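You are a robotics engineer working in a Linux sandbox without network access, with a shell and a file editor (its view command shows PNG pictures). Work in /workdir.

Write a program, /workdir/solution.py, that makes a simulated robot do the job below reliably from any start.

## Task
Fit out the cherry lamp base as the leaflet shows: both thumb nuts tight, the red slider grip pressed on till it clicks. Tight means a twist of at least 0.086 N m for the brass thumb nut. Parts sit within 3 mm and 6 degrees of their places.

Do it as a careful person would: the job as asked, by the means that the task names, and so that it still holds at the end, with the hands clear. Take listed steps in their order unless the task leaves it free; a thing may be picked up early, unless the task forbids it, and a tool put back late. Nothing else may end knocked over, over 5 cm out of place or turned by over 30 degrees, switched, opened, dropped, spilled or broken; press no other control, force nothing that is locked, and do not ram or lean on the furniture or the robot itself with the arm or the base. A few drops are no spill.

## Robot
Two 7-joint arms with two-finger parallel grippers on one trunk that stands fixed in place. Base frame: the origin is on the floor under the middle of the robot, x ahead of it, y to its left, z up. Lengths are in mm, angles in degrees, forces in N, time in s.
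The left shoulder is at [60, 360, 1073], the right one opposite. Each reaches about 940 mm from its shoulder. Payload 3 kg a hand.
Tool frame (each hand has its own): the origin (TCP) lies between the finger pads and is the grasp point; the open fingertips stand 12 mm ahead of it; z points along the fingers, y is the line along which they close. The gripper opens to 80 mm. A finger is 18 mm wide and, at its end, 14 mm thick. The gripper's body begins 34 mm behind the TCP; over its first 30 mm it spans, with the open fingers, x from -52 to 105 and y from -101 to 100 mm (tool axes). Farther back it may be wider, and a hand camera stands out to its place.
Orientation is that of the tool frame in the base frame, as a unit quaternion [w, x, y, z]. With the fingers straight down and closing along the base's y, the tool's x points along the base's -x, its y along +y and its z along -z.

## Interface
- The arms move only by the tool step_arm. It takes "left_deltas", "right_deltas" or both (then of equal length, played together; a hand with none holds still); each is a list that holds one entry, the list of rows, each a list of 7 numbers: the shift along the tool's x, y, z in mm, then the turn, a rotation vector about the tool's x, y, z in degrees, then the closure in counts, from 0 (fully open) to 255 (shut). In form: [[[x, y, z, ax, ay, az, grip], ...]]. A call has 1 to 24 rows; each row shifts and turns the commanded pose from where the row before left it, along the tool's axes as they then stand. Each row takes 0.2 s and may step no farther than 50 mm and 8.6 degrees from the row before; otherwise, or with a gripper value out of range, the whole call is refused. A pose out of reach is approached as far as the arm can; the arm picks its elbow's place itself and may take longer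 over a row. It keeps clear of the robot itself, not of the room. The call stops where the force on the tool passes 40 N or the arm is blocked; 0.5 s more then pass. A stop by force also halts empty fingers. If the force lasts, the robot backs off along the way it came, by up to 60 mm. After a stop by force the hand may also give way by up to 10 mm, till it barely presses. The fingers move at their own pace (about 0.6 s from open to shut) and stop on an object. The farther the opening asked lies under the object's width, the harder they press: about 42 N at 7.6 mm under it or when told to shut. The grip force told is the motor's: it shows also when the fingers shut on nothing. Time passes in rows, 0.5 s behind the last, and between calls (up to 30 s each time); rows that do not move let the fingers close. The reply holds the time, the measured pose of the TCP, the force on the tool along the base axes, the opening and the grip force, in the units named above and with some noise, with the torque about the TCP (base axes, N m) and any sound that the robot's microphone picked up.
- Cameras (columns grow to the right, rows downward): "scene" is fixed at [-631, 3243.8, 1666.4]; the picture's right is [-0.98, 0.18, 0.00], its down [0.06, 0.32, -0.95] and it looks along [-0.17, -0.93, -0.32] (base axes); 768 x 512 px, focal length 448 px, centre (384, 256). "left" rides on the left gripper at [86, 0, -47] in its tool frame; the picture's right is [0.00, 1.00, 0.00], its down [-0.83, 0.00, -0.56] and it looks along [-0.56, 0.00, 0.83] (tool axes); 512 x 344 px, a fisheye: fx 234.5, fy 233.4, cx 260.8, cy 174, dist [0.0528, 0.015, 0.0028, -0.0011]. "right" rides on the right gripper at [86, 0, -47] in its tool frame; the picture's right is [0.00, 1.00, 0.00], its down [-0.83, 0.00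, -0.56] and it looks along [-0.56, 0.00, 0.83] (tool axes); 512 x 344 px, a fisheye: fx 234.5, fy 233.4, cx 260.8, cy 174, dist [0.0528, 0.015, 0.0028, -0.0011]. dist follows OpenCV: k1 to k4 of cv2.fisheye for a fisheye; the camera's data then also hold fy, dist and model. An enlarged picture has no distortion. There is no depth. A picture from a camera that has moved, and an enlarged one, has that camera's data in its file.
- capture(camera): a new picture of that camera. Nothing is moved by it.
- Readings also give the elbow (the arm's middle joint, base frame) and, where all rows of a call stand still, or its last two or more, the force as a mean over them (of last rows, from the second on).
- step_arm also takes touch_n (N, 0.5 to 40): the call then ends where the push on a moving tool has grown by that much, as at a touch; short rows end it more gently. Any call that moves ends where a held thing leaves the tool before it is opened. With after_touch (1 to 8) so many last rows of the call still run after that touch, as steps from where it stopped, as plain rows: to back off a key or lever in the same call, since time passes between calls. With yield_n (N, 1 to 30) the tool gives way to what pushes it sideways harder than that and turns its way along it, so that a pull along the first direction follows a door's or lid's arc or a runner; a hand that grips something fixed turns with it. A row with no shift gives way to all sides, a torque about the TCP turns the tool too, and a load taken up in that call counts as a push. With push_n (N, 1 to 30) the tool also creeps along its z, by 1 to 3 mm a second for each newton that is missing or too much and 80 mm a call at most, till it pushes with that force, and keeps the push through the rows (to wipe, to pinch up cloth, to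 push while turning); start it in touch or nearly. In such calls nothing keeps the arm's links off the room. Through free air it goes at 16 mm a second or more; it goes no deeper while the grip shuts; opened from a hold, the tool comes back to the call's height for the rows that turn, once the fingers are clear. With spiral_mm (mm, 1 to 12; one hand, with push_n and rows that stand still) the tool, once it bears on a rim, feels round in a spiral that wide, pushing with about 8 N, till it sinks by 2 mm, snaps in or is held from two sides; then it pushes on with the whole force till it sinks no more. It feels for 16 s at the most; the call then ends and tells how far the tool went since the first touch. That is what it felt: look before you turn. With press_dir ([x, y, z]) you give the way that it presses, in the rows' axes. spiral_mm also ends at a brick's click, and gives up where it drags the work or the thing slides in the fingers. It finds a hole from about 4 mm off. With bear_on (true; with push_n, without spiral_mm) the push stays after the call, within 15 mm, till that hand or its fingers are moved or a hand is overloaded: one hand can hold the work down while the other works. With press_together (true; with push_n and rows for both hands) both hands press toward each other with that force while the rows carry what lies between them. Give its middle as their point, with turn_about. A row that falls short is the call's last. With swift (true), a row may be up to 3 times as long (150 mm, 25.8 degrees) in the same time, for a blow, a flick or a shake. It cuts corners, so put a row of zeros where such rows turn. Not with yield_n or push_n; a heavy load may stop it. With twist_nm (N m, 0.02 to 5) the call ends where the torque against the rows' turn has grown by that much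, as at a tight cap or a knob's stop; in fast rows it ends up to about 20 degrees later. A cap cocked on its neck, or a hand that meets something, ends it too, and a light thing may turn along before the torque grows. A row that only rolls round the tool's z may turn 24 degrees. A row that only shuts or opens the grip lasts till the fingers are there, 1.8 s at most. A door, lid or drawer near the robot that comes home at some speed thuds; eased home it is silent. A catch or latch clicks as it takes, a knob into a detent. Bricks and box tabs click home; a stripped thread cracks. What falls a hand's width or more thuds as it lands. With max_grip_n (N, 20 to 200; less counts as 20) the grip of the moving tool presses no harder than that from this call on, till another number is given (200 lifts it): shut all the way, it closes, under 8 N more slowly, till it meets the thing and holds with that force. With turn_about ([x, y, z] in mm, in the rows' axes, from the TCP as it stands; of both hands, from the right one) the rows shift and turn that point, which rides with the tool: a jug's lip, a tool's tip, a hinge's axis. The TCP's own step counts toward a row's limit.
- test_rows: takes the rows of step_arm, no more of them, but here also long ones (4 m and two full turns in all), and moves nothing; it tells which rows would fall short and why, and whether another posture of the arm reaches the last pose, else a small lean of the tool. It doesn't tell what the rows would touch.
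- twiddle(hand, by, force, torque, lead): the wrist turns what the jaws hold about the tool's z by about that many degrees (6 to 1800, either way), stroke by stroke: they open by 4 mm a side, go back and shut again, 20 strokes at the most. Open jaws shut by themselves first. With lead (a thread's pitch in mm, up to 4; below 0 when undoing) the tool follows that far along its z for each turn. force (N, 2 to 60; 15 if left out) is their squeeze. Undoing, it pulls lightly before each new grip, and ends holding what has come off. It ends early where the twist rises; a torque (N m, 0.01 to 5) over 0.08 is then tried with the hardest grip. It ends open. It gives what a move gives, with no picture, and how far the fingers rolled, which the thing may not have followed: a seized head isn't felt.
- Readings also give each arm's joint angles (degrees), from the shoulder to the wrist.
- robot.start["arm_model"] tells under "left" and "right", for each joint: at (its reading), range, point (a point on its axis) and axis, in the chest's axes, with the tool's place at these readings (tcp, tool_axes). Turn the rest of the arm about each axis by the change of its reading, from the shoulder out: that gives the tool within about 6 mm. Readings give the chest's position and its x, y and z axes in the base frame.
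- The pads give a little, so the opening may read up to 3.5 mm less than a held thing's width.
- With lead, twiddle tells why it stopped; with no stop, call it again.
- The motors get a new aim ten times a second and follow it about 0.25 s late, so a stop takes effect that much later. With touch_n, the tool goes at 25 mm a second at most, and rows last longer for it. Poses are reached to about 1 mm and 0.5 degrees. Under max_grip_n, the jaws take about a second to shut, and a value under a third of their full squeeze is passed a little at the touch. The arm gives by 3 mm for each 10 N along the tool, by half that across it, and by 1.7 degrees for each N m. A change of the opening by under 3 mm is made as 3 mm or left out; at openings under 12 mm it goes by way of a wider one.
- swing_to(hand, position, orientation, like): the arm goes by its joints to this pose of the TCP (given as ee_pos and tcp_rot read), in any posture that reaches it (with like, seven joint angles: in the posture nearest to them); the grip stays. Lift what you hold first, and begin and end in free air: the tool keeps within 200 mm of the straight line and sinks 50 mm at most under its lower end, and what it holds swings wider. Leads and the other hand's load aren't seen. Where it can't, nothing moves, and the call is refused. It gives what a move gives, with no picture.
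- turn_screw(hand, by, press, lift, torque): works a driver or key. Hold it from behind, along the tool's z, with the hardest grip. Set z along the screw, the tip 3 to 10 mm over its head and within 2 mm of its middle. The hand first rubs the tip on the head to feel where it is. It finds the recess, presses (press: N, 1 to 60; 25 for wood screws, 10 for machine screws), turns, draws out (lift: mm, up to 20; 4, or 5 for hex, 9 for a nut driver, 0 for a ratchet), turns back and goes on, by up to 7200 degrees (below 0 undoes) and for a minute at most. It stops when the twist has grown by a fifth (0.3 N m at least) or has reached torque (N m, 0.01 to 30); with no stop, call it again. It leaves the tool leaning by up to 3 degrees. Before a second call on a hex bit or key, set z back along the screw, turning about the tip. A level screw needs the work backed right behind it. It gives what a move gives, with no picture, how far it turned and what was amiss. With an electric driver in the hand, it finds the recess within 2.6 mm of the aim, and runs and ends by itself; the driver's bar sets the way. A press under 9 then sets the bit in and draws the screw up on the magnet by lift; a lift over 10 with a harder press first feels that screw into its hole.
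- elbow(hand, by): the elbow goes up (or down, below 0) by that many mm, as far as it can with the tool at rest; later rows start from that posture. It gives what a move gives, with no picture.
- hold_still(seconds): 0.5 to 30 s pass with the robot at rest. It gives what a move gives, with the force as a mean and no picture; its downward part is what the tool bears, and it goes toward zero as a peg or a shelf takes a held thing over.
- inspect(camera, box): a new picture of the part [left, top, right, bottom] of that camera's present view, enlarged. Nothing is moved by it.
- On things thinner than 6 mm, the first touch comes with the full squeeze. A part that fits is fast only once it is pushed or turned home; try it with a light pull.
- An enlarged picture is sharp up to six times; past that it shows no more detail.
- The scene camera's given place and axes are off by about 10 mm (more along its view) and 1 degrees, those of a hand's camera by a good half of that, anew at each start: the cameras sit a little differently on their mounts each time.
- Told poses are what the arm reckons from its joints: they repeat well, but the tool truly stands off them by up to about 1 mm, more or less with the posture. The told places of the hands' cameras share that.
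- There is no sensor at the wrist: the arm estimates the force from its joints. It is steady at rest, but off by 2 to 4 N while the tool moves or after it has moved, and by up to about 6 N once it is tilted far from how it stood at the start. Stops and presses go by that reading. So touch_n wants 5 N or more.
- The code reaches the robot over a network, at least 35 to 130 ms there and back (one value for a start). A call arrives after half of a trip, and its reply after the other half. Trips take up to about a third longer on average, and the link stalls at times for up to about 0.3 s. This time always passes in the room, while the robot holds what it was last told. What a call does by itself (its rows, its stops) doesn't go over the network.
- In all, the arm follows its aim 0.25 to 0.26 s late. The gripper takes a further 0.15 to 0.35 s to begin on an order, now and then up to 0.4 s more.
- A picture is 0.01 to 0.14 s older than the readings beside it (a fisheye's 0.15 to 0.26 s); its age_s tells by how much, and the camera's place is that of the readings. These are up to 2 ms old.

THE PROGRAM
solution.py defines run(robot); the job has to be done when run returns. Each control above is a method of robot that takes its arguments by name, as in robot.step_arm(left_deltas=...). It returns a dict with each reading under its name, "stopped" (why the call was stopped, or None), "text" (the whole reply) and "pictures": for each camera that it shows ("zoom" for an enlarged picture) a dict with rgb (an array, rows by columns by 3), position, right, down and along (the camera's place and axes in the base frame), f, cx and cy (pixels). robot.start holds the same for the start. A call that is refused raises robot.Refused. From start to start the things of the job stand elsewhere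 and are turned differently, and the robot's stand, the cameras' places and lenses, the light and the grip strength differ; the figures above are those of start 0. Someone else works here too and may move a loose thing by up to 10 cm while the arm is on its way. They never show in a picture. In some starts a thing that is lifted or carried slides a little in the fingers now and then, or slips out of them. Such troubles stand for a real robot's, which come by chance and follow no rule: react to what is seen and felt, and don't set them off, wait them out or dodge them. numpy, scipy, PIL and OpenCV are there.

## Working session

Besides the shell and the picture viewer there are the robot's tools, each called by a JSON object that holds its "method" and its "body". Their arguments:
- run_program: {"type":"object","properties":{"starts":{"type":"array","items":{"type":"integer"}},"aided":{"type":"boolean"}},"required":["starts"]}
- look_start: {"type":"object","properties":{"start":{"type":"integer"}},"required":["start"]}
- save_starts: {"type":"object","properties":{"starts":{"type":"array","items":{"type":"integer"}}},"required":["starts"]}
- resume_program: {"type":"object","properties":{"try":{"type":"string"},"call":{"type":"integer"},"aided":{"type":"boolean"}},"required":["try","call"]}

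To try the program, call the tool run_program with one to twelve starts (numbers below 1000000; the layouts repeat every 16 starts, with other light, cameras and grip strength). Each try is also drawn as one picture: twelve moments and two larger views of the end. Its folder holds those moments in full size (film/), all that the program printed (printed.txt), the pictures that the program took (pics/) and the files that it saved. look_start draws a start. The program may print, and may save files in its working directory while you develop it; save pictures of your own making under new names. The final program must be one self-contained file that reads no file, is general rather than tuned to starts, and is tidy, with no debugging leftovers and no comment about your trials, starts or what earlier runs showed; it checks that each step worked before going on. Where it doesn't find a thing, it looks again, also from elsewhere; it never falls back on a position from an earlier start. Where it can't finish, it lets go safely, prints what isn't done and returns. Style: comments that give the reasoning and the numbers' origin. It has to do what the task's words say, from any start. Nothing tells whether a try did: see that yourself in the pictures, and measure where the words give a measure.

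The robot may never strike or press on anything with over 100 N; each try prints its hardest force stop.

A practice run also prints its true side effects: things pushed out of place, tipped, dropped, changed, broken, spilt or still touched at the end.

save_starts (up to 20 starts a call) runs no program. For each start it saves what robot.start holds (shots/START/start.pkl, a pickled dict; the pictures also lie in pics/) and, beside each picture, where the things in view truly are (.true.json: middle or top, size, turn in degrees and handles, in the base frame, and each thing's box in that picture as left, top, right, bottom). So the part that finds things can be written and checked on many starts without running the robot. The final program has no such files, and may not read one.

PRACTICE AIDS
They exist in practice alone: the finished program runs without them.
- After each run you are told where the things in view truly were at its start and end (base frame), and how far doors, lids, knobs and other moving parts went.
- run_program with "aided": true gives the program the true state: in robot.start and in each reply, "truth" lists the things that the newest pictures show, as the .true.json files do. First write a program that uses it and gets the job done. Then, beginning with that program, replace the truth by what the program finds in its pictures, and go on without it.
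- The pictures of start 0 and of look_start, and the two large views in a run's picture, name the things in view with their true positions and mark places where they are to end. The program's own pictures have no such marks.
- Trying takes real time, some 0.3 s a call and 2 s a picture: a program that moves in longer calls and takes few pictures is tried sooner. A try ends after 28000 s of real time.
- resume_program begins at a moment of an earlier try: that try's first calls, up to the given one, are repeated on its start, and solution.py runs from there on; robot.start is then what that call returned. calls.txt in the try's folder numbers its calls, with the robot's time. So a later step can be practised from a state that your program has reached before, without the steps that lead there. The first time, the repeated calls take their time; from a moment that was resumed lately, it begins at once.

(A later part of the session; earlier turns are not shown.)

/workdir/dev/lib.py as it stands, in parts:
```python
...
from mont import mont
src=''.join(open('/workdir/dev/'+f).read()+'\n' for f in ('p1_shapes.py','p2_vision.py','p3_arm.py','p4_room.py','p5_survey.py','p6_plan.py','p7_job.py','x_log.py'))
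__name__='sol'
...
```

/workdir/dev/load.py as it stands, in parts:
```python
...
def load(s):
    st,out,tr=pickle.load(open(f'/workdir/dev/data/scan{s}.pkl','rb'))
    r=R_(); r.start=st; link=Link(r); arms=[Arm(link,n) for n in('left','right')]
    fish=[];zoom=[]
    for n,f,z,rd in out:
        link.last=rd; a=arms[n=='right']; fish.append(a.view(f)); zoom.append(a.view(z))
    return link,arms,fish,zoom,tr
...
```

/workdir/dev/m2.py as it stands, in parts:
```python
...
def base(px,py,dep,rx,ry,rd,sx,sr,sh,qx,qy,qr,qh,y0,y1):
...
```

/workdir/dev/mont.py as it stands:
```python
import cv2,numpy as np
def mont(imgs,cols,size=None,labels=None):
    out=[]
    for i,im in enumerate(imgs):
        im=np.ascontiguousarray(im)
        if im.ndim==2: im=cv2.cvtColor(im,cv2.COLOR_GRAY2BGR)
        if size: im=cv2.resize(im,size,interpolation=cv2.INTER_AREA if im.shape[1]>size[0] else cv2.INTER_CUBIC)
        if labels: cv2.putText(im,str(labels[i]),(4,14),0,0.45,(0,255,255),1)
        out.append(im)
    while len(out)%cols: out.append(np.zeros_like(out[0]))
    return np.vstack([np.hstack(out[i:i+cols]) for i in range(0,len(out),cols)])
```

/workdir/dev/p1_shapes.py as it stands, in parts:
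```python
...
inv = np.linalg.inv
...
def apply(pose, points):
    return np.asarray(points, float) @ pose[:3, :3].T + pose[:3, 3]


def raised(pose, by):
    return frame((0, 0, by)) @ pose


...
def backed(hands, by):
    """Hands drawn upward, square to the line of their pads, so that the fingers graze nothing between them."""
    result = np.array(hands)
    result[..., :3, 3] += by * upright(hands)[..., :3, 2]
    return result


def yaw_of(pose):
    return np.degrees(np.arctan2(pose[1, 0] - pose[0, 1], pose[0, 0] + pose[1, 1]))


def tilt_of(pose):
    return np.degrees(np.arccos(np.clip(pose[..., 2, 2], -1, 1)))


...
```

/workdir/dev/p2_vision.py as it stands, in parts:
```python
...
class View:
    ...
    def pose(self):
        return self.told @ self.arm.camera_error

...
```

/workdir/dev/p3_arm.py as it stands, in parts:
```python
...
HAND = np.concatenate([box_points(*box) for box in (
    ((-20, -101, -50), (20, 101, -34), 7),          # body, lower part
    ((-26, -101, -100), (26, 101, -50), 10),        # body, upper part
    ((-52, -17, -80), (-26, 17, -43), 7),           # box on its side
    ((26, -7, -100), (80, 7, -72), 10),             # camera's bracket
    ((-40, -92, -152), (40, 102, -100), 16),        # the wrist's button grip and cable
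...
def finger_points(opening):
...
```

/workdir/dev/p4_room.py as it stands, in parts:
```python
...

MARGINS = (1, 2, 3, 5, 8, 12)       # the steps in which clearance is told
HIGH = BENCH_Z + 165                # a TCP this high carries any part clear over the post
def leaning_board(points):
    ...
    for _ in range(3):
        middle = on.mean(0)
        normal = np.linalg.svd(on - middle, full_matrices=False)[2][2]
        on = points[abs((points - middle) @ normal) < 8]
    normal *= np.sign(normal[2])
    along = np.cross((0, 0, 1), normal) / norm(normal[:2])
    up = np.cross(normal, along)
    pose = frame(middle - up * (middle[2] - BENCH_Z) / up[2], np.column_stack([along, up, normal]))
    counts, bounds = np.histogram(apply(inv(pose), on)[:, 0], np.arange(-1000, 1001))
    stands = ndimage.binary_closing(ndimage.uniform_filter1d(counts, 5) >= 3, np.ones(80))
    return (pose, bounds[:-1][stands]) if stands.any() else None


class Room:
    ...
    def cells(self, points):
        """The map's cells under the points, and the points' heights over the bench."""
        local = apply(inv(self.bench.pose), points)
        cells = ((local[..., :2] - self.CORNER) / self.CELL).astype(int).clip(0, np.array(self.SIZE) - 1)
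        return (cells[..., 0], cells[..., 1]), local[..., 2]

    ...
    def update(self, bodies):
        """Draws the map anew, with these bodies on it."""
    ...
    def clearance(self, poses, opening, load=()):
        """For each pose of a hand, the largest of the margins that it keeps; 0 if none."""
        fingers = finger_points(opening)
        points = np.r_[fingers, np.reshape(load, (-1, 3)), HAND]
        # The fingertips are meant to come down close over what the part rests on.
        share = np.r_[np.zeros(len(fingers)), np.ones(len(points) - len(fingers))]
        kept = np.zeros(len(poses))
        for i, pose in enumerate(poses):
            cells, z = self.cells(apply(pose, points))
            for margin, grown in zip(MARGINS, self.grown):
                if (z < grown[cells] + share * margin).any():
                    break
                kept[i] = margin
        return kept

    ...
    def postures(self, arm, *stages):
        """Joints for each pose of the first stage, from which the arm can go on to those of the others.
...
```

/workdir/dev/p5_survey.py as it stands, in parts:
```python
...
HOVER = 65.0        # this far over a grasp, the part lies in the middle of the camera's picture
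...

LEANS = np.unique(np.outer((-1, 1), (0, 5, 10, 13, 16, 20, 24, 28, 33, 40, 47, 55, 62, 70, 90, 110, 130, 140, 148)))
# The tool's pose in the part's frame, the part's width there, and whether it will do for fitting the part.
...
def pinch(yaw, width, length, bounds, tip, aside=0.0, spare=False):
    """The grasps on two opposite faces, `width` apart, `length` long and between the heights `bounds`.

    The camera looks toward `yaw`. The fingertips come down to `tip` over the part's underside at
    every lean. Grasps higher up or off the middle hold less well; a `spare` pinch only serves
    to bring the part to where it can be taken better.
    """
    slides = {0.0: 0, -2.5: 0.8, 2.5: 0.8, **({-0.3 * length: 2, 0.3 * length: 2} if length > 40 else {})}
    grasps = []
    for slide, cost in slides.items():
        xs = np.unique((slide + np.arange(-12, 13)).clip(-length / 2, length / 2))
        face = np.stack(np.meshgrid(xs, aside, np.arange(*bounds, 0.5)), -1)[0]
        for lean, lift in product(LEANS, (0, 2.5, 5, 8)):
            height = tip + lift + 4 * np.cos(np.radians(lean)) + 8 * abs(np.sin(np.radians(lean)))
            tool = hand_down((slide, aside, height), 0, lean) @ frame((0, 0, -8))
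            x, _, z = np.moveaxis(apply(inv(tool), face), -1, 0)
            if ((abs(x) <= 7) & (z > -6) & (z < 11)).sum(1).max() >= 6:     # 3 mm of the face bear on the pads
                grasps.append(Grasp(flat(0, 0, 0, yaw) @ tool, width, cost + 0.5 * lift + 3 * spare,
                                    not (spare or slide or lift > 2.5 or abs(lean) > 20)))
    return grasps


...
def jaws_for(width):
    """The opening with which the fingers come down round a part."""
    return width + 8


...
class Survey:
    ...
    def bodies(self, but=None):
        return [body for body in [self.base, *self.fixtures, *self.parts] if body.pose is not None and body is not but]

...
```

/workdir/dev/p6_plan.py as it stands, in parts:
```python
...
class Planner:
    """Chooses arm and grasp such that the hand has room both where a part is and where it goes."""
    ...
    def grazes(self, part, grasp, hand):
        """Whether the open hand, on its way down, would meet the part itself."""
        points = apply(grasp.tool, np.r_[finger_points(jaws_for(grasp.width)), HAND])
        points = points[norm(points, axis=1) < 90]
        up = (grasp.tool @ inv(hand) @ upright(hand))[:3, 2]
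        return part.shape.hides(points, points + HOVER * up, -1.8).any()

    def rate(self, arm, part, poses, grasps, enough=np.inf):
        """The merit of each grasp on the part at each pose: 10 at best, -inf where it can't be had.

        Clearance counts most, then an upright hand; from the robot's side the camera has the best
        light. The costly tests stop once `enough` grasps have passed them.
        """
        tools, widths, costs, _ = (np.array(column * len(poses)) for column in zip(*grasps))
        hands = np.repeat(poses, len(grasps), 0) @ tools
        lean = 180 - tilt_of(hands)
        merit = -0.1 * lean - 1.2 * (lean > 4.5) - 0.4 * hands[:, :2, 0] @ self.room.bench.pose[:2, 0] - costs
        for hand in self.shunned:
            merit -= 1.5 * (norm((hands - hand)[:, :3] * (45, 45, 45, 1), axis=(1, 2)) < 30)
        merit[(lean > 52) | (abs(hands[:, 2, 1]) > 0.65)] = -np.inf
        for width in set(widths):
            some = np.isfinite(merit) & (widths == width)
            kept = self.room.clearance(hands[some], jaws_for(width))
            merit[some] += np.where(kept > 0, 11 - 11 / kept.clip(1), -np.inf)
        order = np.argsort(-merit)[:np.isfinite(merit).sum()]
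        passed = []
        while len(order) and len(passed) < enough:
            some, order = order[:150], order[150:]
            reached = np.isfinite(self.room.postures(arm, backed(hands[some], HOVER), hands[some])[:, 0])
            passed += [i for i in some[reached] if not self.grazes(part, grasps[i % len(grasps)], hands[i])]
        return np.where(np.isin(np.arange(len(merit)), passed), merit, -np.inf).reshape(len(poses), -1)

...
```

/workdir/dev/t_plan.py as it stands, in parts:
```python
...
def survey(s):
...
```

```bash
cd /workdir/dev; sed -i 's/cost + 0.5 \* lift + 3 \* spare/cost + 0.8 * lift + 3 * spare/' p5_survey.py; cat > t2.py <<'E'
from t_plan import *
def why(pl,p,pose,fits=False,n=6):
    R=pl.room; out=[]
    G=[g for g in p.grasps if (g.fits or not fits) and 180-tilt_of(g.tool)<53]
    for arm in pl.survey.arms:
        H=np.array([pose@t@g.tool for t in p.turns for g in G]); GG=G*len(p.turns)
        pen=[]
        for h,g in zip(H,GG):
            pts=np.r_[finger_points(jaws_for(g.width)),HAND]; c,z=R.cells(apply(h,pts)); q=R.grown[0][c]-z; i=q.argmax(); pen.append((q[i],pts[i].round(),apply(h,pts[i]).round()))
        o=np.argsort([x[0] for x in pen])[:1500]
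        J=R.postures(arm,backed(H[o],HOVER),H[o])
        k=0
        for i,j in zip(o,J):
            if np.isfinite(j[0]) and k<n:
                k+=1; g=GG[i]; print('   ',arm.name,'pen',round(pen[i][0],1),'w',g.width,'cost',g.cost,'lean',round(np.degrees(np.arcsin(-H[i][2,0]))),'yaw',round(yaw_of(H[i]@np.diag([-1.,1,-1,1]))),pen[i][1],pen[i][2],'elbow',j[2],'grazes',pl.grazes(p,g,H[i]))
if __name__=='__main__':
  ims=[]
  for a in sys.argv[1:]:
    s,i,w=a.split(':'); sv,parts,arms,tr=survey(int(s)); i=int(i); pl=Planner(sv)
    for q in parts[:i]: q.pose=sv.base.pose@q.seat
    p=parts[i]; sv.room.update(sv.bodies(p)); print(a,p.name,p.pose[:3,3],yaw_of(p.pose),'base',sv.base.pose[:3,3],yaw_of(sv.base.pose))
    why(pl,p,p.pose if w=='h' else raised(sv.base.pose@p.seat,p.drop),w!='h')
    H=sv.room.heights[::-1,::-1][60:380,100:560]
    im=cv2.applyColorMap((H.clip(0,127)*2).astype(np.uint8),cv2.COLORMAP_TURBO); im[H<1]=0; ims.append(im)
  cv2.imwrite('v.png',mont(ims,2,(690,480),sys.argv[1:]))
E
python t2.py 12:0:s 12:6:h 9:5:h 15:5:h
```

```text
12:0:s pocket liner [713.27  90.74 740.51] 64.54125441732084 base [ 723.9  -205.48  786.76] -83.61284342341519
    right pen -0.6 w 42.6 cost 2.0 lean -20 yaw -84 [ 13. 101. -34.] [ 824. -196.  841.] elbow 0.0 grazes False
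    right pen -0.6 w 42.6 cost 2.0 lean 20 yaw 96 [ -13. -101.  -34.] [ 824. -196.  841.] elbow 0.0 grazes False
    right pen 0.6 w 42.6 cost 2.0 lean 16 yaw 96 [ -13. -101.  -34.] [ 824. -193.  841.] elbow 0.0 grazes False
    right pen 0.6 w 42.6 cost 2.0 lean -16 yaw -84 [ 13. 101. -34.] [ 824. -193.  841.] elbow 0.0 grazes False
    right pen 1.3 w 42.6 cost 2.0 lean 13 yaw 96 [ -20. -101.  -34.] [ 823. -184.  842.] elbow 0.0 grazes False
    right pen 1.3 w 42.6 cost 2.0 lean -13 yaw -84 [ 20. 101. -34.] [ 823. -184.  842.] elbow 0.0 grazes False
12:6:h slider grip [849.79 -31.69 740.38] 82.5948594638614 base [ 723.9  -205.48  786.76] -83.61284342341519
    left pen 6.8 w 11.9 cost 4.8 lean -33 yaw 173 [-20. 101. -34.] [ 795. -126.  780.] elbow 0.0 grazes False
    left pen 6.8 w 11.9 cost 4.8 lean 33 yaw -7 [  20. -101.  -34.] [ 795. -126.  780.] elbow 0.0 grazes False
    left pen 9.3 w 11.9 cost 2.8 lean -33 yaw 173 [-20. 101. -34.] [ 795. -126.  777.] elbow 0.0 grazes False
    left pen 9.3 w 11.9 cost 2.8 lean 33 yaw -7 [  20. -101.  -34.] [ 795. -126.  777.] elbow 0.0 grazes False
    left pen 11.3 w 11.9 cost 4.8 lean -40 yaw 173 [-20. 101. -34.] [ 797. -127.  775.] elbow 0.0 grazes False
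    left pen 11.3 w 11.9 cost 4.8 lean 40 yaw -7 [  20. -101.  -34.] [ 797. -127.  775.] elbow 0.0 grazes False
    right pen 1.7 w 11.9 cost 4.8 lean 24 yaw -7 [  20. -101.  -34.] [ 804. -128.  785.] elbow 0.0 grazes False
    right pen 1.7 w 11.9 cost 4.8 lean -24 yaw 173 [-20. 101. -34.] [ 804. -128.  785.] elbow 0.0 grazes False
    right pen 1.7 w 11.9 cost 4.0 lean 24 yaw -7 [  20. -101.  -34.] [ 802. -127.  785.] elbow 0.0 grazes False
    right pen 1.7 w 11.9 cost 4.0 lean -24 yaw 173 [-20. 101. -34.] [ 802. -127.  785.] elbow 0.0 grazes False
    right pen 1.7 w 11.9 cost 4.8 lean -24 yaw 173 [-20. 101. -34.] [ 799. -127.  785.] elbow 0.0 grazes False
    right pen 1.7 w 11.9 cost 4.8 lean 24 yaw -7 [  20. -101.  -34.] [ 799. -127.  785.] elbow 0.0 grazes False
MISSING thumb nut [[880.0, -236.0, 745.0]]
9:5:h thumb nut [ 880.  -236.   740.3] -65.0 base [ 737.3  -189.75  786.63] -88.6236845827535
    right pen -0.5 w 15.8 cost 2.8 lean -13 yaw 175 [ 95. -11. -48.] [ 963. -233.  826.] elbow 0.0 grazes False
    right pen 0.5 w 15.8 cost 2.0 lean -13 yaw 175 [-20.  31. -34.] [ 848. -265.  786.] elbow 0.0 grazes False
    right pen 0.5 w 15.8 cost 2.0 lean -13 yaw 160 [-20.  17. -34.] [ 847. -242.  786.] elbow 0.0 grazes False
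    right pen 0.5 w 15.8 cost 2.8 lean -13 yaw 175 [-20.   3. -34.] [ 848. -237.  786.] elbow 0.0 grazes False
    right pen 0.5 w 15.8 cost 2.8 lean -13 yaw -170 [ -20. -101.  -34.] [ 836. -141.  786.] elbow 0.0 grazes False
    right pen 0.5 w 15.8 cost 2.0 lean -13 yaw -170 [ -20. -101.  -34.] [ 834. -142.  786.] elbow 0.0 grazes False
MISSING thumb nut [[888.0, -224.0, 745.0]]
15:5:h thumb nut [ 888.  -224.   740.3] -96.00000000000001 base [ 745.65 -163.4   785.81] -89.8396972141123
    right pen -0.3 w 15.8 cost 2.8 lean -13 yaw 174 [-20.  17. -34.] [ 855. -238.  786.] elbow 0.0 grazes False
    right pen -0.3 w 15.8 cost 2.0 lean -13 yaw -171 [-20. -94. -34.] [ 845. -136.  786.] elbow 0.0 grazes False
    right pen -0.3 w 15.8 cost 2.8 lean -13 yaw -171 [-20. -94. -34.] [ 842. -136.  786.] elbow 0.0 grazes False
    right pen 1.0 w 15.8 cost 2.8 lean -16 yaw 174 [-52.  17. -43.] [ 825. -234.  785.] elbow 0.0 grazes False
    right pen 1.0 w 15.8 cost 2.8 lean -16 yaw -171 [-52. -17. -43.] [ 825. -217.  785.] elbow 0.0 grazes False
    right pen 1.0 w 15.8 cost 2.8 lean -16 yaw 159 [-52.  17. -43.] [ 824. -218.  785.] elbow 0.0 grazes False
```

View /workdir/dev/v.png

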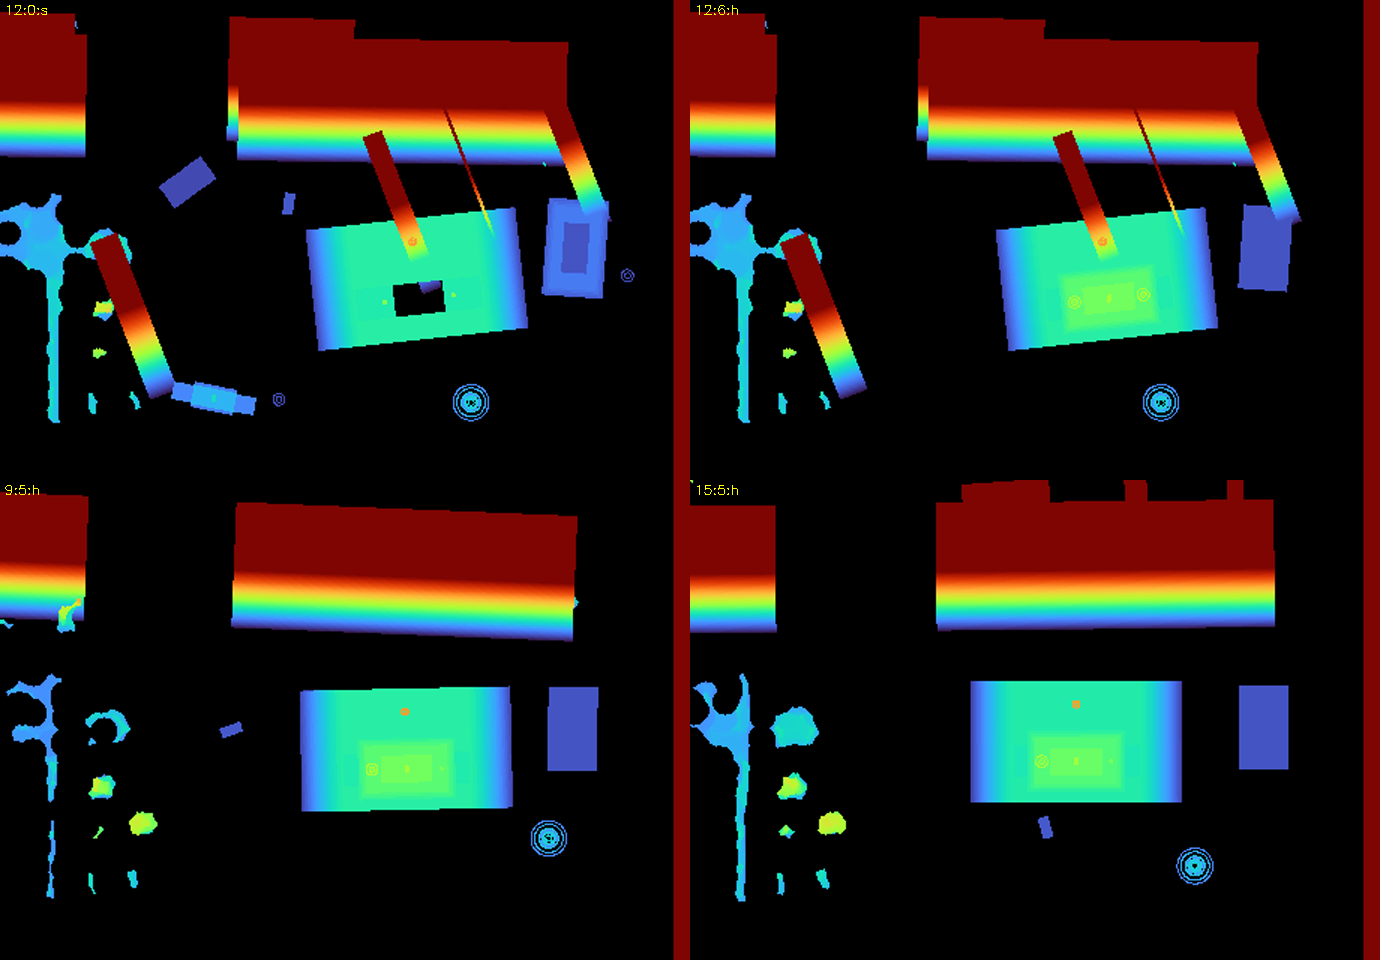

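```bash
cd /workdir/dev; python - <<'E'
def sub(f,a,b,n=1):
    s=open(f).read(); assert s.count(a)>=1,(f,a); open(f,'w').write(s.replace(a,b) if n==0 else s.replace(a,b,n))
sub('p4_room.py','''    counts, bounds = np.histogram(apply(inv(pose), on)[:, 0], np.arange(-1000, 1001))
    stands = ndimage.binary_closing(ndimage.uniform_filter1d(counts, 5) >= 3, np.ones(80))
''','''    counts, bounds = np.histogram(apply(inv(pose), on)[:, 0], np.arange(-1000, 1001))
    stands = ndimage.binary_closing(ndimage.uniform_filter1d(counts, 5) >= 3, np.ones(80))
    stands = ndimage.binary_opening(stands, np.ones(90))        # narrower stretches are chance
''')
sub('p4_room.py','MARGINS = (1, 2, 3, 5, 8, 12)       #','MARGINS = (0, 1, 2, 3, 5, 8, 12)        #')
sub('p4_room.py','that it keeps; 0 if none','that it keeps; -1 if none')
sub('p4_room.py','kept = np.zeros(len(poses))','kept = np.full(len(poses), -1.0)')
sub('p6_plan.py','np.where(kept > 0, 11 - 11 / kept.clip(1), -np.inf)','np.where(kept >= 0, 11 - 11 / kept.clip(0.75), -np.inf)')
sub('p5_survey.py','(0, 5, 10, 13, 16,','(0, 5, 8, 10, 12, 14, 17,')
E
(python t_plan.py 0 1 2 3 4 5 6 7 > o1.txt 2>&1 &) ; python t_plan.py 8 9 10 11 12 13 14 15 > o2.txt 2>&1; sleep 3; cat o1.txt o2.txt | grep -v "leans 0 0 .*to seat" | sed 's/array//'; cat o1.txt o2.txt | grep "leans 0 0 .*to seat" | awk '{print $2,$3,$8,$10}' | sort | uniq -c;  cat o1.txt o2.txt | grep "leans 0 0 .*to seat" | awk '$6<10'
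```

```text
===== 0
plan pocket liner left merit 8.2 w 42.6 cost 0.8 at [ 2.  0. 30.] leans 0 0 yaws -19 0 clear [ 8. 12.] elbow [0. 0.] to (([606., -69.]), 0)
plan dimmer module left merit 8.5 w 56.0 cost 0.0 at [ 0.  0. 36.] leans 0 0 yaws -85 90 clear [12. 12.] elbow [  0. -25.] to (([566., -38.]), 0)
plan pierced dome right merit 11.7 w 47.2 cost 0.0 at [-1.  0. 21.] leans 5 5 yaws -90 -5 clear [12.  8.] elbow [-25.   0.] to seat
times 13.1 26.2
===== 1
plan dimmer module right merit 8.7 w 24.1 cost 0.0 at [-2.  0. 37.] leans 17 17 yaws -2 81 clear [12.  5.] elbow [0. 0.] to seat
times 12.7 5.0
===== 2
plan pocket liner left merit 7.8 w 67.0 cost 0.0 at [-0. -2. 32.] leans 17 17 yaws 11 0 clear [ 8. 12.] elbow [0. 0.] to (([752.,  13.]), 0)
plan pierced dome right merit 11.7 w 47.2 cost 0.0 at [-1.  0. 21.] leans 5 5 yaws 0 7 clear [12.  8.] elbow [0. 0.] to seat
times 12.9 16.6
===== 3
plan pocket liner right merit 8.6 w 42.6 cost 0.0 at [-2.  0. 32.] leans 17 17 yaws 49 86 clear [12.  5.] elbow [0. 0.] to seat
plan thumb nut left merit 7.0 w 15.8 cost 0.0 at [-4.  0. 16.] leans 28 28 yaws -15 -15 clear [12. 12.] elbow [0. 0.] to (([731.,  34.]), 0)
plan slider grip left merit 7.6 w 11.9 cost 0.8 at [-0. -2. 14.] leans 0 0 yaws 130 -15 clear [ 3. 12.] elbow [25.  0.] to (([701.,  44.]), 0)
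times 12.4 20.4
===== 4
plan pocket liner left merit 8.4 w 42.6 cost 0.0 at [ 0.  0. 30.] leans 0 0 yaws -16 120 clear [12. 12.] elbow [ 0. 25.] to (([631.,  62.]), 0)
plan dimmer insert right merit 8.2 w 34.4 cost 0.0 at [-2.  0. 16.] leans 17 17 yaws 64 -103 clear [5. 5.] elbow [  0. -50.] to seat
plan thumb nut right merit 8.8 w 15.8 cost 0.0 at [-1.  0. 14.] leans 8 8 yaws 0 0 clear [ 8. 12.] elbow [0. 0.] to (([ 571., -428.]), 0)
times 13.2 15.7
===== 5
plan pocket liner right merit 8.6 w 42.6 cost 0.0 at [-2.  0. 32.] leans 17 17 yaws 43 88 clear [12.  5.] elbow [0. 0.] to seat
plan pierced dome right merit 10.5 w 47.2 cost 0.0 at [-2.  0. 22.] leans 14 14 yaws 0 -2 clear [12.  8.] elbow [0. 0.] to seat
times 13.2 3.2
===== 6
plan pocket liner right merit 7.4 w 42.6 cost 0.0 at [-3.  0. 32.] leans 24 24 yaws 29 0 clear [12. 12.] elbow [0. 0.] to (([771., -17.]), 0)
plan dimmer module right merit 8.6 w 24.1 cost 0.0 at [-2.  0. 37.] leans 17 17 yaws 7 85 clear [12.  5.] elbow [0. 0.] to seat
times 13.5 10.9
===== 7
plan dimmer module left merit 8.6 w 56.0 cost 0.0 at [ 0.  0. 36.] leans 0 0 yaws -7 -120 clear [12. 12.] elbow [0. 0.] to (([670.,  62.]), 0)
plan dimmer insert right merit 8.2 w 66.8 cost 0.0 at [-0. -2. 16.] leans 14 14 yaws -49 0 clear [ 8. 12.] elbow [0. 0.] to (([ 621., -428.]), 0)
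times 12.6 17.4
===== 8
plan pocket liner left merit 8.7 w 42.6 cost 0.0 at [-1.  0. 31.] leans 8 8 yaws -65 0 clear [12. 12.] elbow [0. 0.] to (([761.,  -8.]), 0)
plan pierced dome right merit 11.7 w 47.2 cost 0.0 at [-1.  0. 21.] leans 5 5 yaws 0 -1 clear [12.  8.] elbow [0. 0.] to seat
times 12.8 16.3
===== 9
MISSING thumb nut [[880.0, -236.0, 745.0]]
plan pocket liner left merit 5.5 w 42.6 cost 0.0 at [-4.  0. 32.] leans 33 33 yaws -52 0 clear [12. 12.] elbow [0. 0.] to (([632., -48.]), 0)
plan thumb nut right merit -11.4 w 15.8 cost 2.0 at [ 2.  0. 17.] leans 12 12 yaws 175 0 clear [ 0. 12.] elbow [0. 0.] to (([ 583., -308.]), 0)
plan slider grip left merit 12.4 w 26.7 cost 0.0 at [ 0.  0. 14.] leans 0 0 yaws 19 -15 clear [12. 12.] elbow [0. 0.] to (([702.,  52.]), 0)
times 13.9 31.8
===== 10
MISSING thumb nut [[636.0, -48.0, 745.0]]
MISSING pierced dome [[579.0, -228.0, 758.0]]
plan pocket liner left merit 7.2 w 42.6 cost 0.0 at [ 2.  0. 32.] leans 17 17 yaws 136 0 clear [12. 12.] elbow [50.  0.] to (([650.,  23.]), 0)
plan dimmer module right merit 8.6 w 24.1 cost 0.0 at [-2.  0. 37.] leans 17 17 yaws 60 86 clear [12.  5.] elbow [0. 0.] to seat
plan pierced dome right merit 11.7 w 47.2 cost 0.0 at [-1.  0. 21.] leans 5 5 yaws 6 -4 clear [12.  8.] elbow [0. 0.] to seat
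times 14.4 10.6
===== 11
plan pocket liner left merit 8.8 w 42.6 cost 0.0 at [ 0.  0. 30.] leans 0 0 yaws -4 0 clear [ 8. 12.] elbow [0. 0.] to (([721.,  62.]), 0)
plan dimmer module right merit 8.6 w 24.1 cost 0.0 at [-2.  0. 37.] leans 17 17 yaws 37 -90 clear [12.  5.] elbow [  0. -25.] to seat
plan dimmer insert left merit -13.9 w 66.8 cost 2.8 at [-0. -1. 19.] leans 28 28 yaws 24 -15 clear [ 0. 12.] elbow [0. 0.] to (([721.,  22.]), 0)
plan thumb nut right merit 3.8 w 15.8 cost 0.0 at [-1.  0. 14.] leans 10 10 yaws 0 -15 clear [ 2. 12.] elbow [0. 0.] to (([ 662., -428.]), 0)
times 12.8 25.8
===== 12
plan pocket liner right merit 8.4 w 42.6 cost 0.0 at [ 2.  0. 32.] leans 17 17 yaws -115 -84 clear [8. 5.] elbow [50.  0.] to seat
plan dimmer insert left merit 5.2 w 34.4 cost 0.0 at [ 4.  0. 16.] leans 33 33 yaws 126 75 clear [12. 12.] elbow [-25.   0.] to (([762.,  13.]), 0)
plan thumb nut right merit 9.9 w 15.8 cost 0.0 at [-1.  0. 14.] leans 5 5 yaws -90 0 clear [12. 12.] elbow [0. 0.] to (([ 642., -427.]), 0)
TROUBLE no hand has the room and the reach to take the slider grip
times 12.6 19.6
===== 13
plan switch plate left merit 0.2 w 20.5 cost 3.0 at [-44.   4.  17.] leans 33 33 yaws 135 90 clear [ 8. 12.] elbow [-25.   0.] to (([586., 220.]), 0)
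plan pierced dome left merit 10.4 w 47.2 cost 0.0 at [-2.  0. 22.] leans 14 14 yaws -15 47 clear [12.  8.] elbow [0. 0.] to seat
times 12.4 21.2
===== 14
MISSING thumb nut [[764.0, -371.0, 745.0]]
plan pocket liner right merit 8.6 w 42.6 cost 0.0 at [-2.  0. 32.] leans 17 17 yaws 3 95 clear [12.  5.] elbow [0. 0.] to seat
plan thumb nut right merit 6.6 w 15.8 cost 0.0 at [-3.  0. 15.] leans 24 24 yaws -90 0 clear [ 8. 12.] elbow [-25.   0.] to (([ 550., -398.]), 0)
times 13.9 17.4
===== 15
MISSING thumb nut [[888.0, -224.0, 745.0]]
plan thumb nut right merit 1.1 w 15.8 cost 2.0 at [ 2.  0. 18.] leans 17 17 yaws -180 0 clear [ 3. 12.] elbow [0. 0.] to (([ 641., -428.]), 0)
plan thumb nut right merit -11.7 w 15.8 cost 2.0 at [ 2.  0. 17.] leans 14 14 yaws 174 -135 clear [ 0. 12.] elbow [ 0. 25.] to (([ 621., -218.]), 0)
plan slider grip right merit 9.8 w 11.9 cost 0.0 at [-0. -1. 16.] leans 10 10 yaws 16 0 clear [5. 5.] elbow [0. 0.] to seat
times 14.4 25.5
     15 dimmer insert 34.4 0.0
     12 dimmer module 24.1 0.0
     10 pierced dome 47.2 0.0
     12 pocket liner 42.6 0.0
      4 slider grip 11.9 0.0
     10 slider grip 26.7 0.0
     16 switch plate 61.5 0.0
     32 thumb nut 15.8 0.0
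plan thumb nut right merit 8.7 w 15.8 cost 0.0 at [ 0.  0. 13.] leans 0 0 yaws -81 5 clear [ 2. 12.] elbow [0. 0.] to seat
```

```bash
cd /workdir/dev; python t2.py 10:7:h 11:2:h 12:6:h 9:5:h 2>&1 | cut -c1-170; python - <<'E'
from load import *
ims=[]
for s,ks in ((11,None),(12,None),(10,None)):
    link,arms,fish,zoom,tr=load(s)
    print(s,[(t['name'],t['centre'],t['size']) for t in tr if t['centre'][2]<900 and 500<t['centre'][0]<1000 and -550<t['centre'][1]<300])
    for k in {11:(5,6),12:(3,4),10:(2,4)}[s]: ims.append((255*(zoom[k].rgb[::-1,::-1,::-1]/255)**.7).astype(np.uint8))
cv2.imwrite('v2.png',mont(ims,3,(480,480)))
E
```

```text
MISSING thumb nut [[636.0, -48.0, 745.0]]
MISSING pierced dome [[579.0, -228.0, 758.0]]
10:7:h pierced dome [ 579.  -228.   740.3] 96.00000000000001 base [ 777.2  -169.35  785.28] -93.87305765893089
    left pen -16.0 w 47.2 cost 7.2 lean 0 yaw 66 [ 9. 42. 12.] [ 538. -217.  756.] elbow -25.0 grazes False
    left pen -16.0 w 47.2 cost 7.2 lean 0 yaw -114 [ -9. -42.  12.] [ 538. -217.  756.] elbow 0.0 grazes False
    left pen -16.0 w 47.2 cost 6.4 lean 0 yaw 66 [ 9. 42. 12.] [ 537. -219.  756.] elbow -25.0 grazes False
    left pen -16.0 w 47.2 cost 6.4 lean 0 yaw -114 [ -9. -42.  12.] [ 537. -219.  756.] elbow 0.0 grazes False
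    left pen -16.0 w 47.2 cost 7.2 lean 0 yaw -129 [-9. 42. 12.] [ 607. -259.  756.] elbow 0.0 grazes False
    left pen -16.0 w 47.2 cost 7.2 lean 0 yaw 51 [  9. -42.  12.] [ 607. -259.  756.] elbow 0.0 grazes False
    right pen -16.0 w 47.2 cost 7.2 lean 0 yaw 66 [ 9. 42. 12.] [ 538. -217.  756.] elbow 0.0 grazes False
    right pen -16.0 w 47.2 cost 7.2 lean 0 yaw -114 [ -9. -42.  12.] [ 538. -217.  756.] elbow -50.0 grazes False
    right pen -16.0 w 47.2 cost 6.4 lean 0 yaw 66 [ 9. 42. 12.] [ 537. -219.  756.] elbow 0.0 grazes False
    right pen -16.0 w 47.2 cost 6.4 lean 0 yaw -114 [ -9. -42.  12.] [ 537. -219.  756.] elbow -50.0 grazes False
    right pen -16.0 w 47.2 cost 7.2 lean 0 yaw -129 [-9. 42. 12.] [ 607. -259.  756.] elbow 25.0 grazes False
    right pen -16.0 w 47.2 cost 7.2 lean 0 yaw 51 [  9. -42.  12.] [ 607. -259.  756.] elbow 0.0 grazes False
11:2:h dimmer insert [879.35 116.5  740.47] 113.96855894536667 base [ 745.67 -189.92  786.75] -89.91976148440867
    left pen -2.0 w 66.8 cost 2.8 lean -28 yaw -156 [ -20. -101.  -34.] [806. 195. 780.] elbow 0.0 grazes False
    left pen -2.0 w 66.8 cost 2.8 lean 28 yaw 24 [ 20. 101. -34.] [806. 195. 780.] elbow 0.0 grazes False
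    left pen 0.5 w 66.8 cost 0.8 lean 28 yaw 24 [ 20. 101. -34.] [806. 195. 777.] elbow 0.0 grazes False
    left pen 0.5 w 66.8 cost 0.8 lean -28 yaw -156 [ -20. -101.  -34.] [806. 195. 777.] elbow 0.0 grazes False
    left pen 0.8 w 66.8 cost 2.0 lean -28 yaw -156 [ -20. -101.  -45.] [800. 192. 789.] elbow 0.0 grazes False
    left pen 0.8 w 66.8 cost 2.0 lean 28 yaw 24 [ 20. 101. -45.] [800. 192. 789.] elbow 0.0 grazes False
12:6:h slider grip [849.79 -31.69 740.38] 82.5948594638614 base [ 723.9  -205.48  786.76] -83.61284342341519
    left pen 6.8 w 11.9 cost 4.8 lean -33 yaw 173 [-20. 101. -34.] [ 795. -126.  780.] elbow 0.0 grazes False
    left pen 6.8 w 11.9 cost 4.8 lean 33 yaw -7 [  20. -101.  -34.] [ 795. -126.  780.] elbow 0.0 grazes False
    left pen 9.3 w 11.9 cost 2.8 lean 33 yaw -7 [  20. -101.  -34.] [ 795. -126.  777.] elbow 0.0 grazes False
    left pen 9.3 w 11.9 cost 2.8 lean -33 yaw 173 [-20. 101. -34.] [ 795. -126.  777.] elbow 0.0 grazes False
    left pen 11.3 w 11.9 cost 4.8 lean 40 yaw -7 [  20. -101.  -34.] [ 797. -127.  775.] elbow 0.0 grazes False
    left pen 11.3 w 11.9 cost 4.8 lean -40 yaw 173 [-20. 101. -34.] [ 797. -127.  775.] elbow 0.0 grazes False
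    right pen 1.7 w 11.9 cost 4.8 lean 24 yaw -7 [  20. -101.  -34.] [ 804. -128.  785.] elbow 0.0 grazes False
    right pen 1.7 w 11.9 cost 4.8 lean -24 yaw 173 [-20. 101. -34.] [ 804. -128.  785.] elbow 0.0 grazes False
    right pen 1.7 w 11.9 cost 4.0 lean -24 yaw 173 [-20. 101. -34.] [ 802. -127.  785.] elbow 0.0 grazes False
    right pen 1.7 w 11.9 cost 4.0 lean 24 yaw -7 [  20. -101.  -34.] [ 802. -127.  785.] elbow 0.0 grazes False
    right pen 1.7 w 11.9 cost 4.8 lean 24 yaw -7 [  20. -101.  -34.] [ 799. -127.  785.] elbow 0.0 grazes False
    right pen 1.7 w 11.9 cost 4.8 lean -24 yaw 173 [-20. 101. -34.] [ 799. -127.  785.] elbow 0.0 grazes False
MISSING thumb nut [[880.0, -236.0, 745.0]]
9:5:h thumb nut [ 880.  -236.   740.3] -65.0 base [ 737.3  -189.75  786.63] -88.6236845827535
    right pen -2.0 w 15.8 cost 2.0 lean -12 yaw 175 [-52. -17. -43.] [ 820. -214.  789.] elbow 0.0 grazes False
    right pen -2.0 w 15.8 cost 2.8 lean -10 yaw 175 [ 95.   0. -48.] [ 961. -243.  821.] elbow 0.0 grazes False
    right pen -0.6 w 15.8 cost 2.8 lean -10 yaw 160 [-20.  17. -34.] [ 846. -242.  787.] elbow 0.0 grazes False
    right pen -0.1 w 15.8 cost 2.8 lean -14 yaw 175 [-52. -17. -43.] [ 821. -214.  787.] elbow 0.0 grazes False
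    right pen -0.1 w 15.8 cost 2.0 lean -14 yaw 175 [-52. -17. -43.] [ 819. -214.  787.] elbow 0.0 grazes False
    right pen 0.0 w 15.8 cost 2.8 lean -12 yaw 175 [ 95. -16. -48.] [ 965. -227.  824.] elbow 0.0 grazes False
11 [('cherry lamp base', [772.0, -190.0, 785.0], [280.0, 160.0, 90.0]), ('pocket liner', [761.0, 131.0, 753.0], [67.0, 43.0, 27.0]), ('dimmer module', [771.0, 15.0, 760.0], [110.0, 33.0, 40.0]), ('dimmer insert', [880.0, 117.0, 745.0], [67.0, 35.0, 10.0]), ('stepped switch plate', [792.0, -412.0, 756.0], [128.0, 79.0, 8.0]), ('pierced dome', [613.0, -343.0, 758.0], [47.0, 47.0, 37.0]), ('brass thumb nut', [602.0, -178.0, 745.0], [16.0, 15.0, 11.0]), ('brass thumb nut', [885.0, -322.0, 745.0], [16.0, 15.0, 11.0]), ('slider grip', [636.0, -253.0, 746.0], [12.0, 27.0, 13.0]), ('dusting brush', [662.0, 160.0, 775.0], [25.0, 25.0, 70.0]), ('sealed polish flask', [712.0, 215.0, 776.0], [30.0, 30.0, 71.0]), ('small buffing block', [587.0, 200.0, 758.0], [60.0, 24.0, 36.0]), ('filler wax stick', [652.0, 220.0, 771.0], [14.0, 14.0, 62.0]), ('sealed wax pot', [787.0, 210.0, 757.0], [48.0, 48.0, 34.0])]
12 [('cherry lamp base', [750.0, -203.0, 785.0], [280.0, 160.0, 90.0]), ('pocket liner', [714.0, 90.0, 753.0], [67.0, 43.0, 27.0]), ('dimmer module', [591.0, 68.0, 760.0], [110.0, 33.0, 40.0]), ('dimmer insert', [879.0, 103.0, 745.0], [67.0, 35.0, 10.0]), ('stepped switch plate', [791.0, -415.0, 756.0], [128.0, 79.0, 8.0]), ('pierced dome', [585.0, -275.0, 758.0], [47.0, 47.0, 37.0]), ('brass thumb nut', [589.0, -19.0, 745.0], [16.0, 15.0, 11.0]), ('brass thumb nut', [754.0, -484.0, 745.0], [16.0, 15.0, 11.0]), ('slider grip', [850.0, -32.0, 746.0], [12.0, 27.0, 13.0]), ('dusting brush', [662.0, 160.0, 775.0], [25.0, 25.0, 70.0]), ('sealed polish flask', [712.0, 215.0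, 776.0], [30.0, 30.0, 71.0]), ('small buffing block', [587.0, 200.0, 758.0], [60.0, 24.0, 36.0]), ('filler wax stick', [652.0, 220.0, 771.0], [14.0, 14.0, 62.0]), ('sealed wax pot', [787.0, 210.0, 757.0], [48.0, 48.0, 34.0])]
10 [('cherry lamp base', [803.0, -171.0, 785.0], [280.0, 160.0, 90.0]), ('pocket liner', [870.0, 133.0, 753.0], [67.0, 43.0, 27.0]), ('dimmer module', [747.0, 68.0, 760.0], [110.0, 33.0, 40.0]), ('dimmer insert', [635.0, -120.0, 745.0], [67.0, 35.0, 10.0]), ('stepped switch plate', [842.0, -412.0, 756.0], [128.0, 79.0, 8.0]), ('pierced dome', [579.0, -228.0, 758.0], [47.0, 47.0, 37.0]), ('brass thumb nut', [636.0, -48.0, 745.0], [16.0, 15.0, 11.0]), ('brass thumb nut', [739.0, -369.0, 745.0], [16.0, 15.0, 11.0]), ('slider grip', [635.0, -303.0, 746.0], [12.0, 27.0, 13.0]), ('dusting brush', [712.0, 160.0, 775.0], [25.0, 25.0, 70.0]), ('sealed polish flask', [762.0, 215.0, 776.0], [30.0, 30.0, 71.0]), ('small buffing block', [637.0, 200.0, 758.0], [60.0, 24.0, 36.0]), ('filler wax stick', [702.0, 220.0, 771.0], [14.0, 14.0, 62.0]), ('sealed wax pot', [837.0, 210.0, 757.0], [48.0, 48.0, 34.0])]
```

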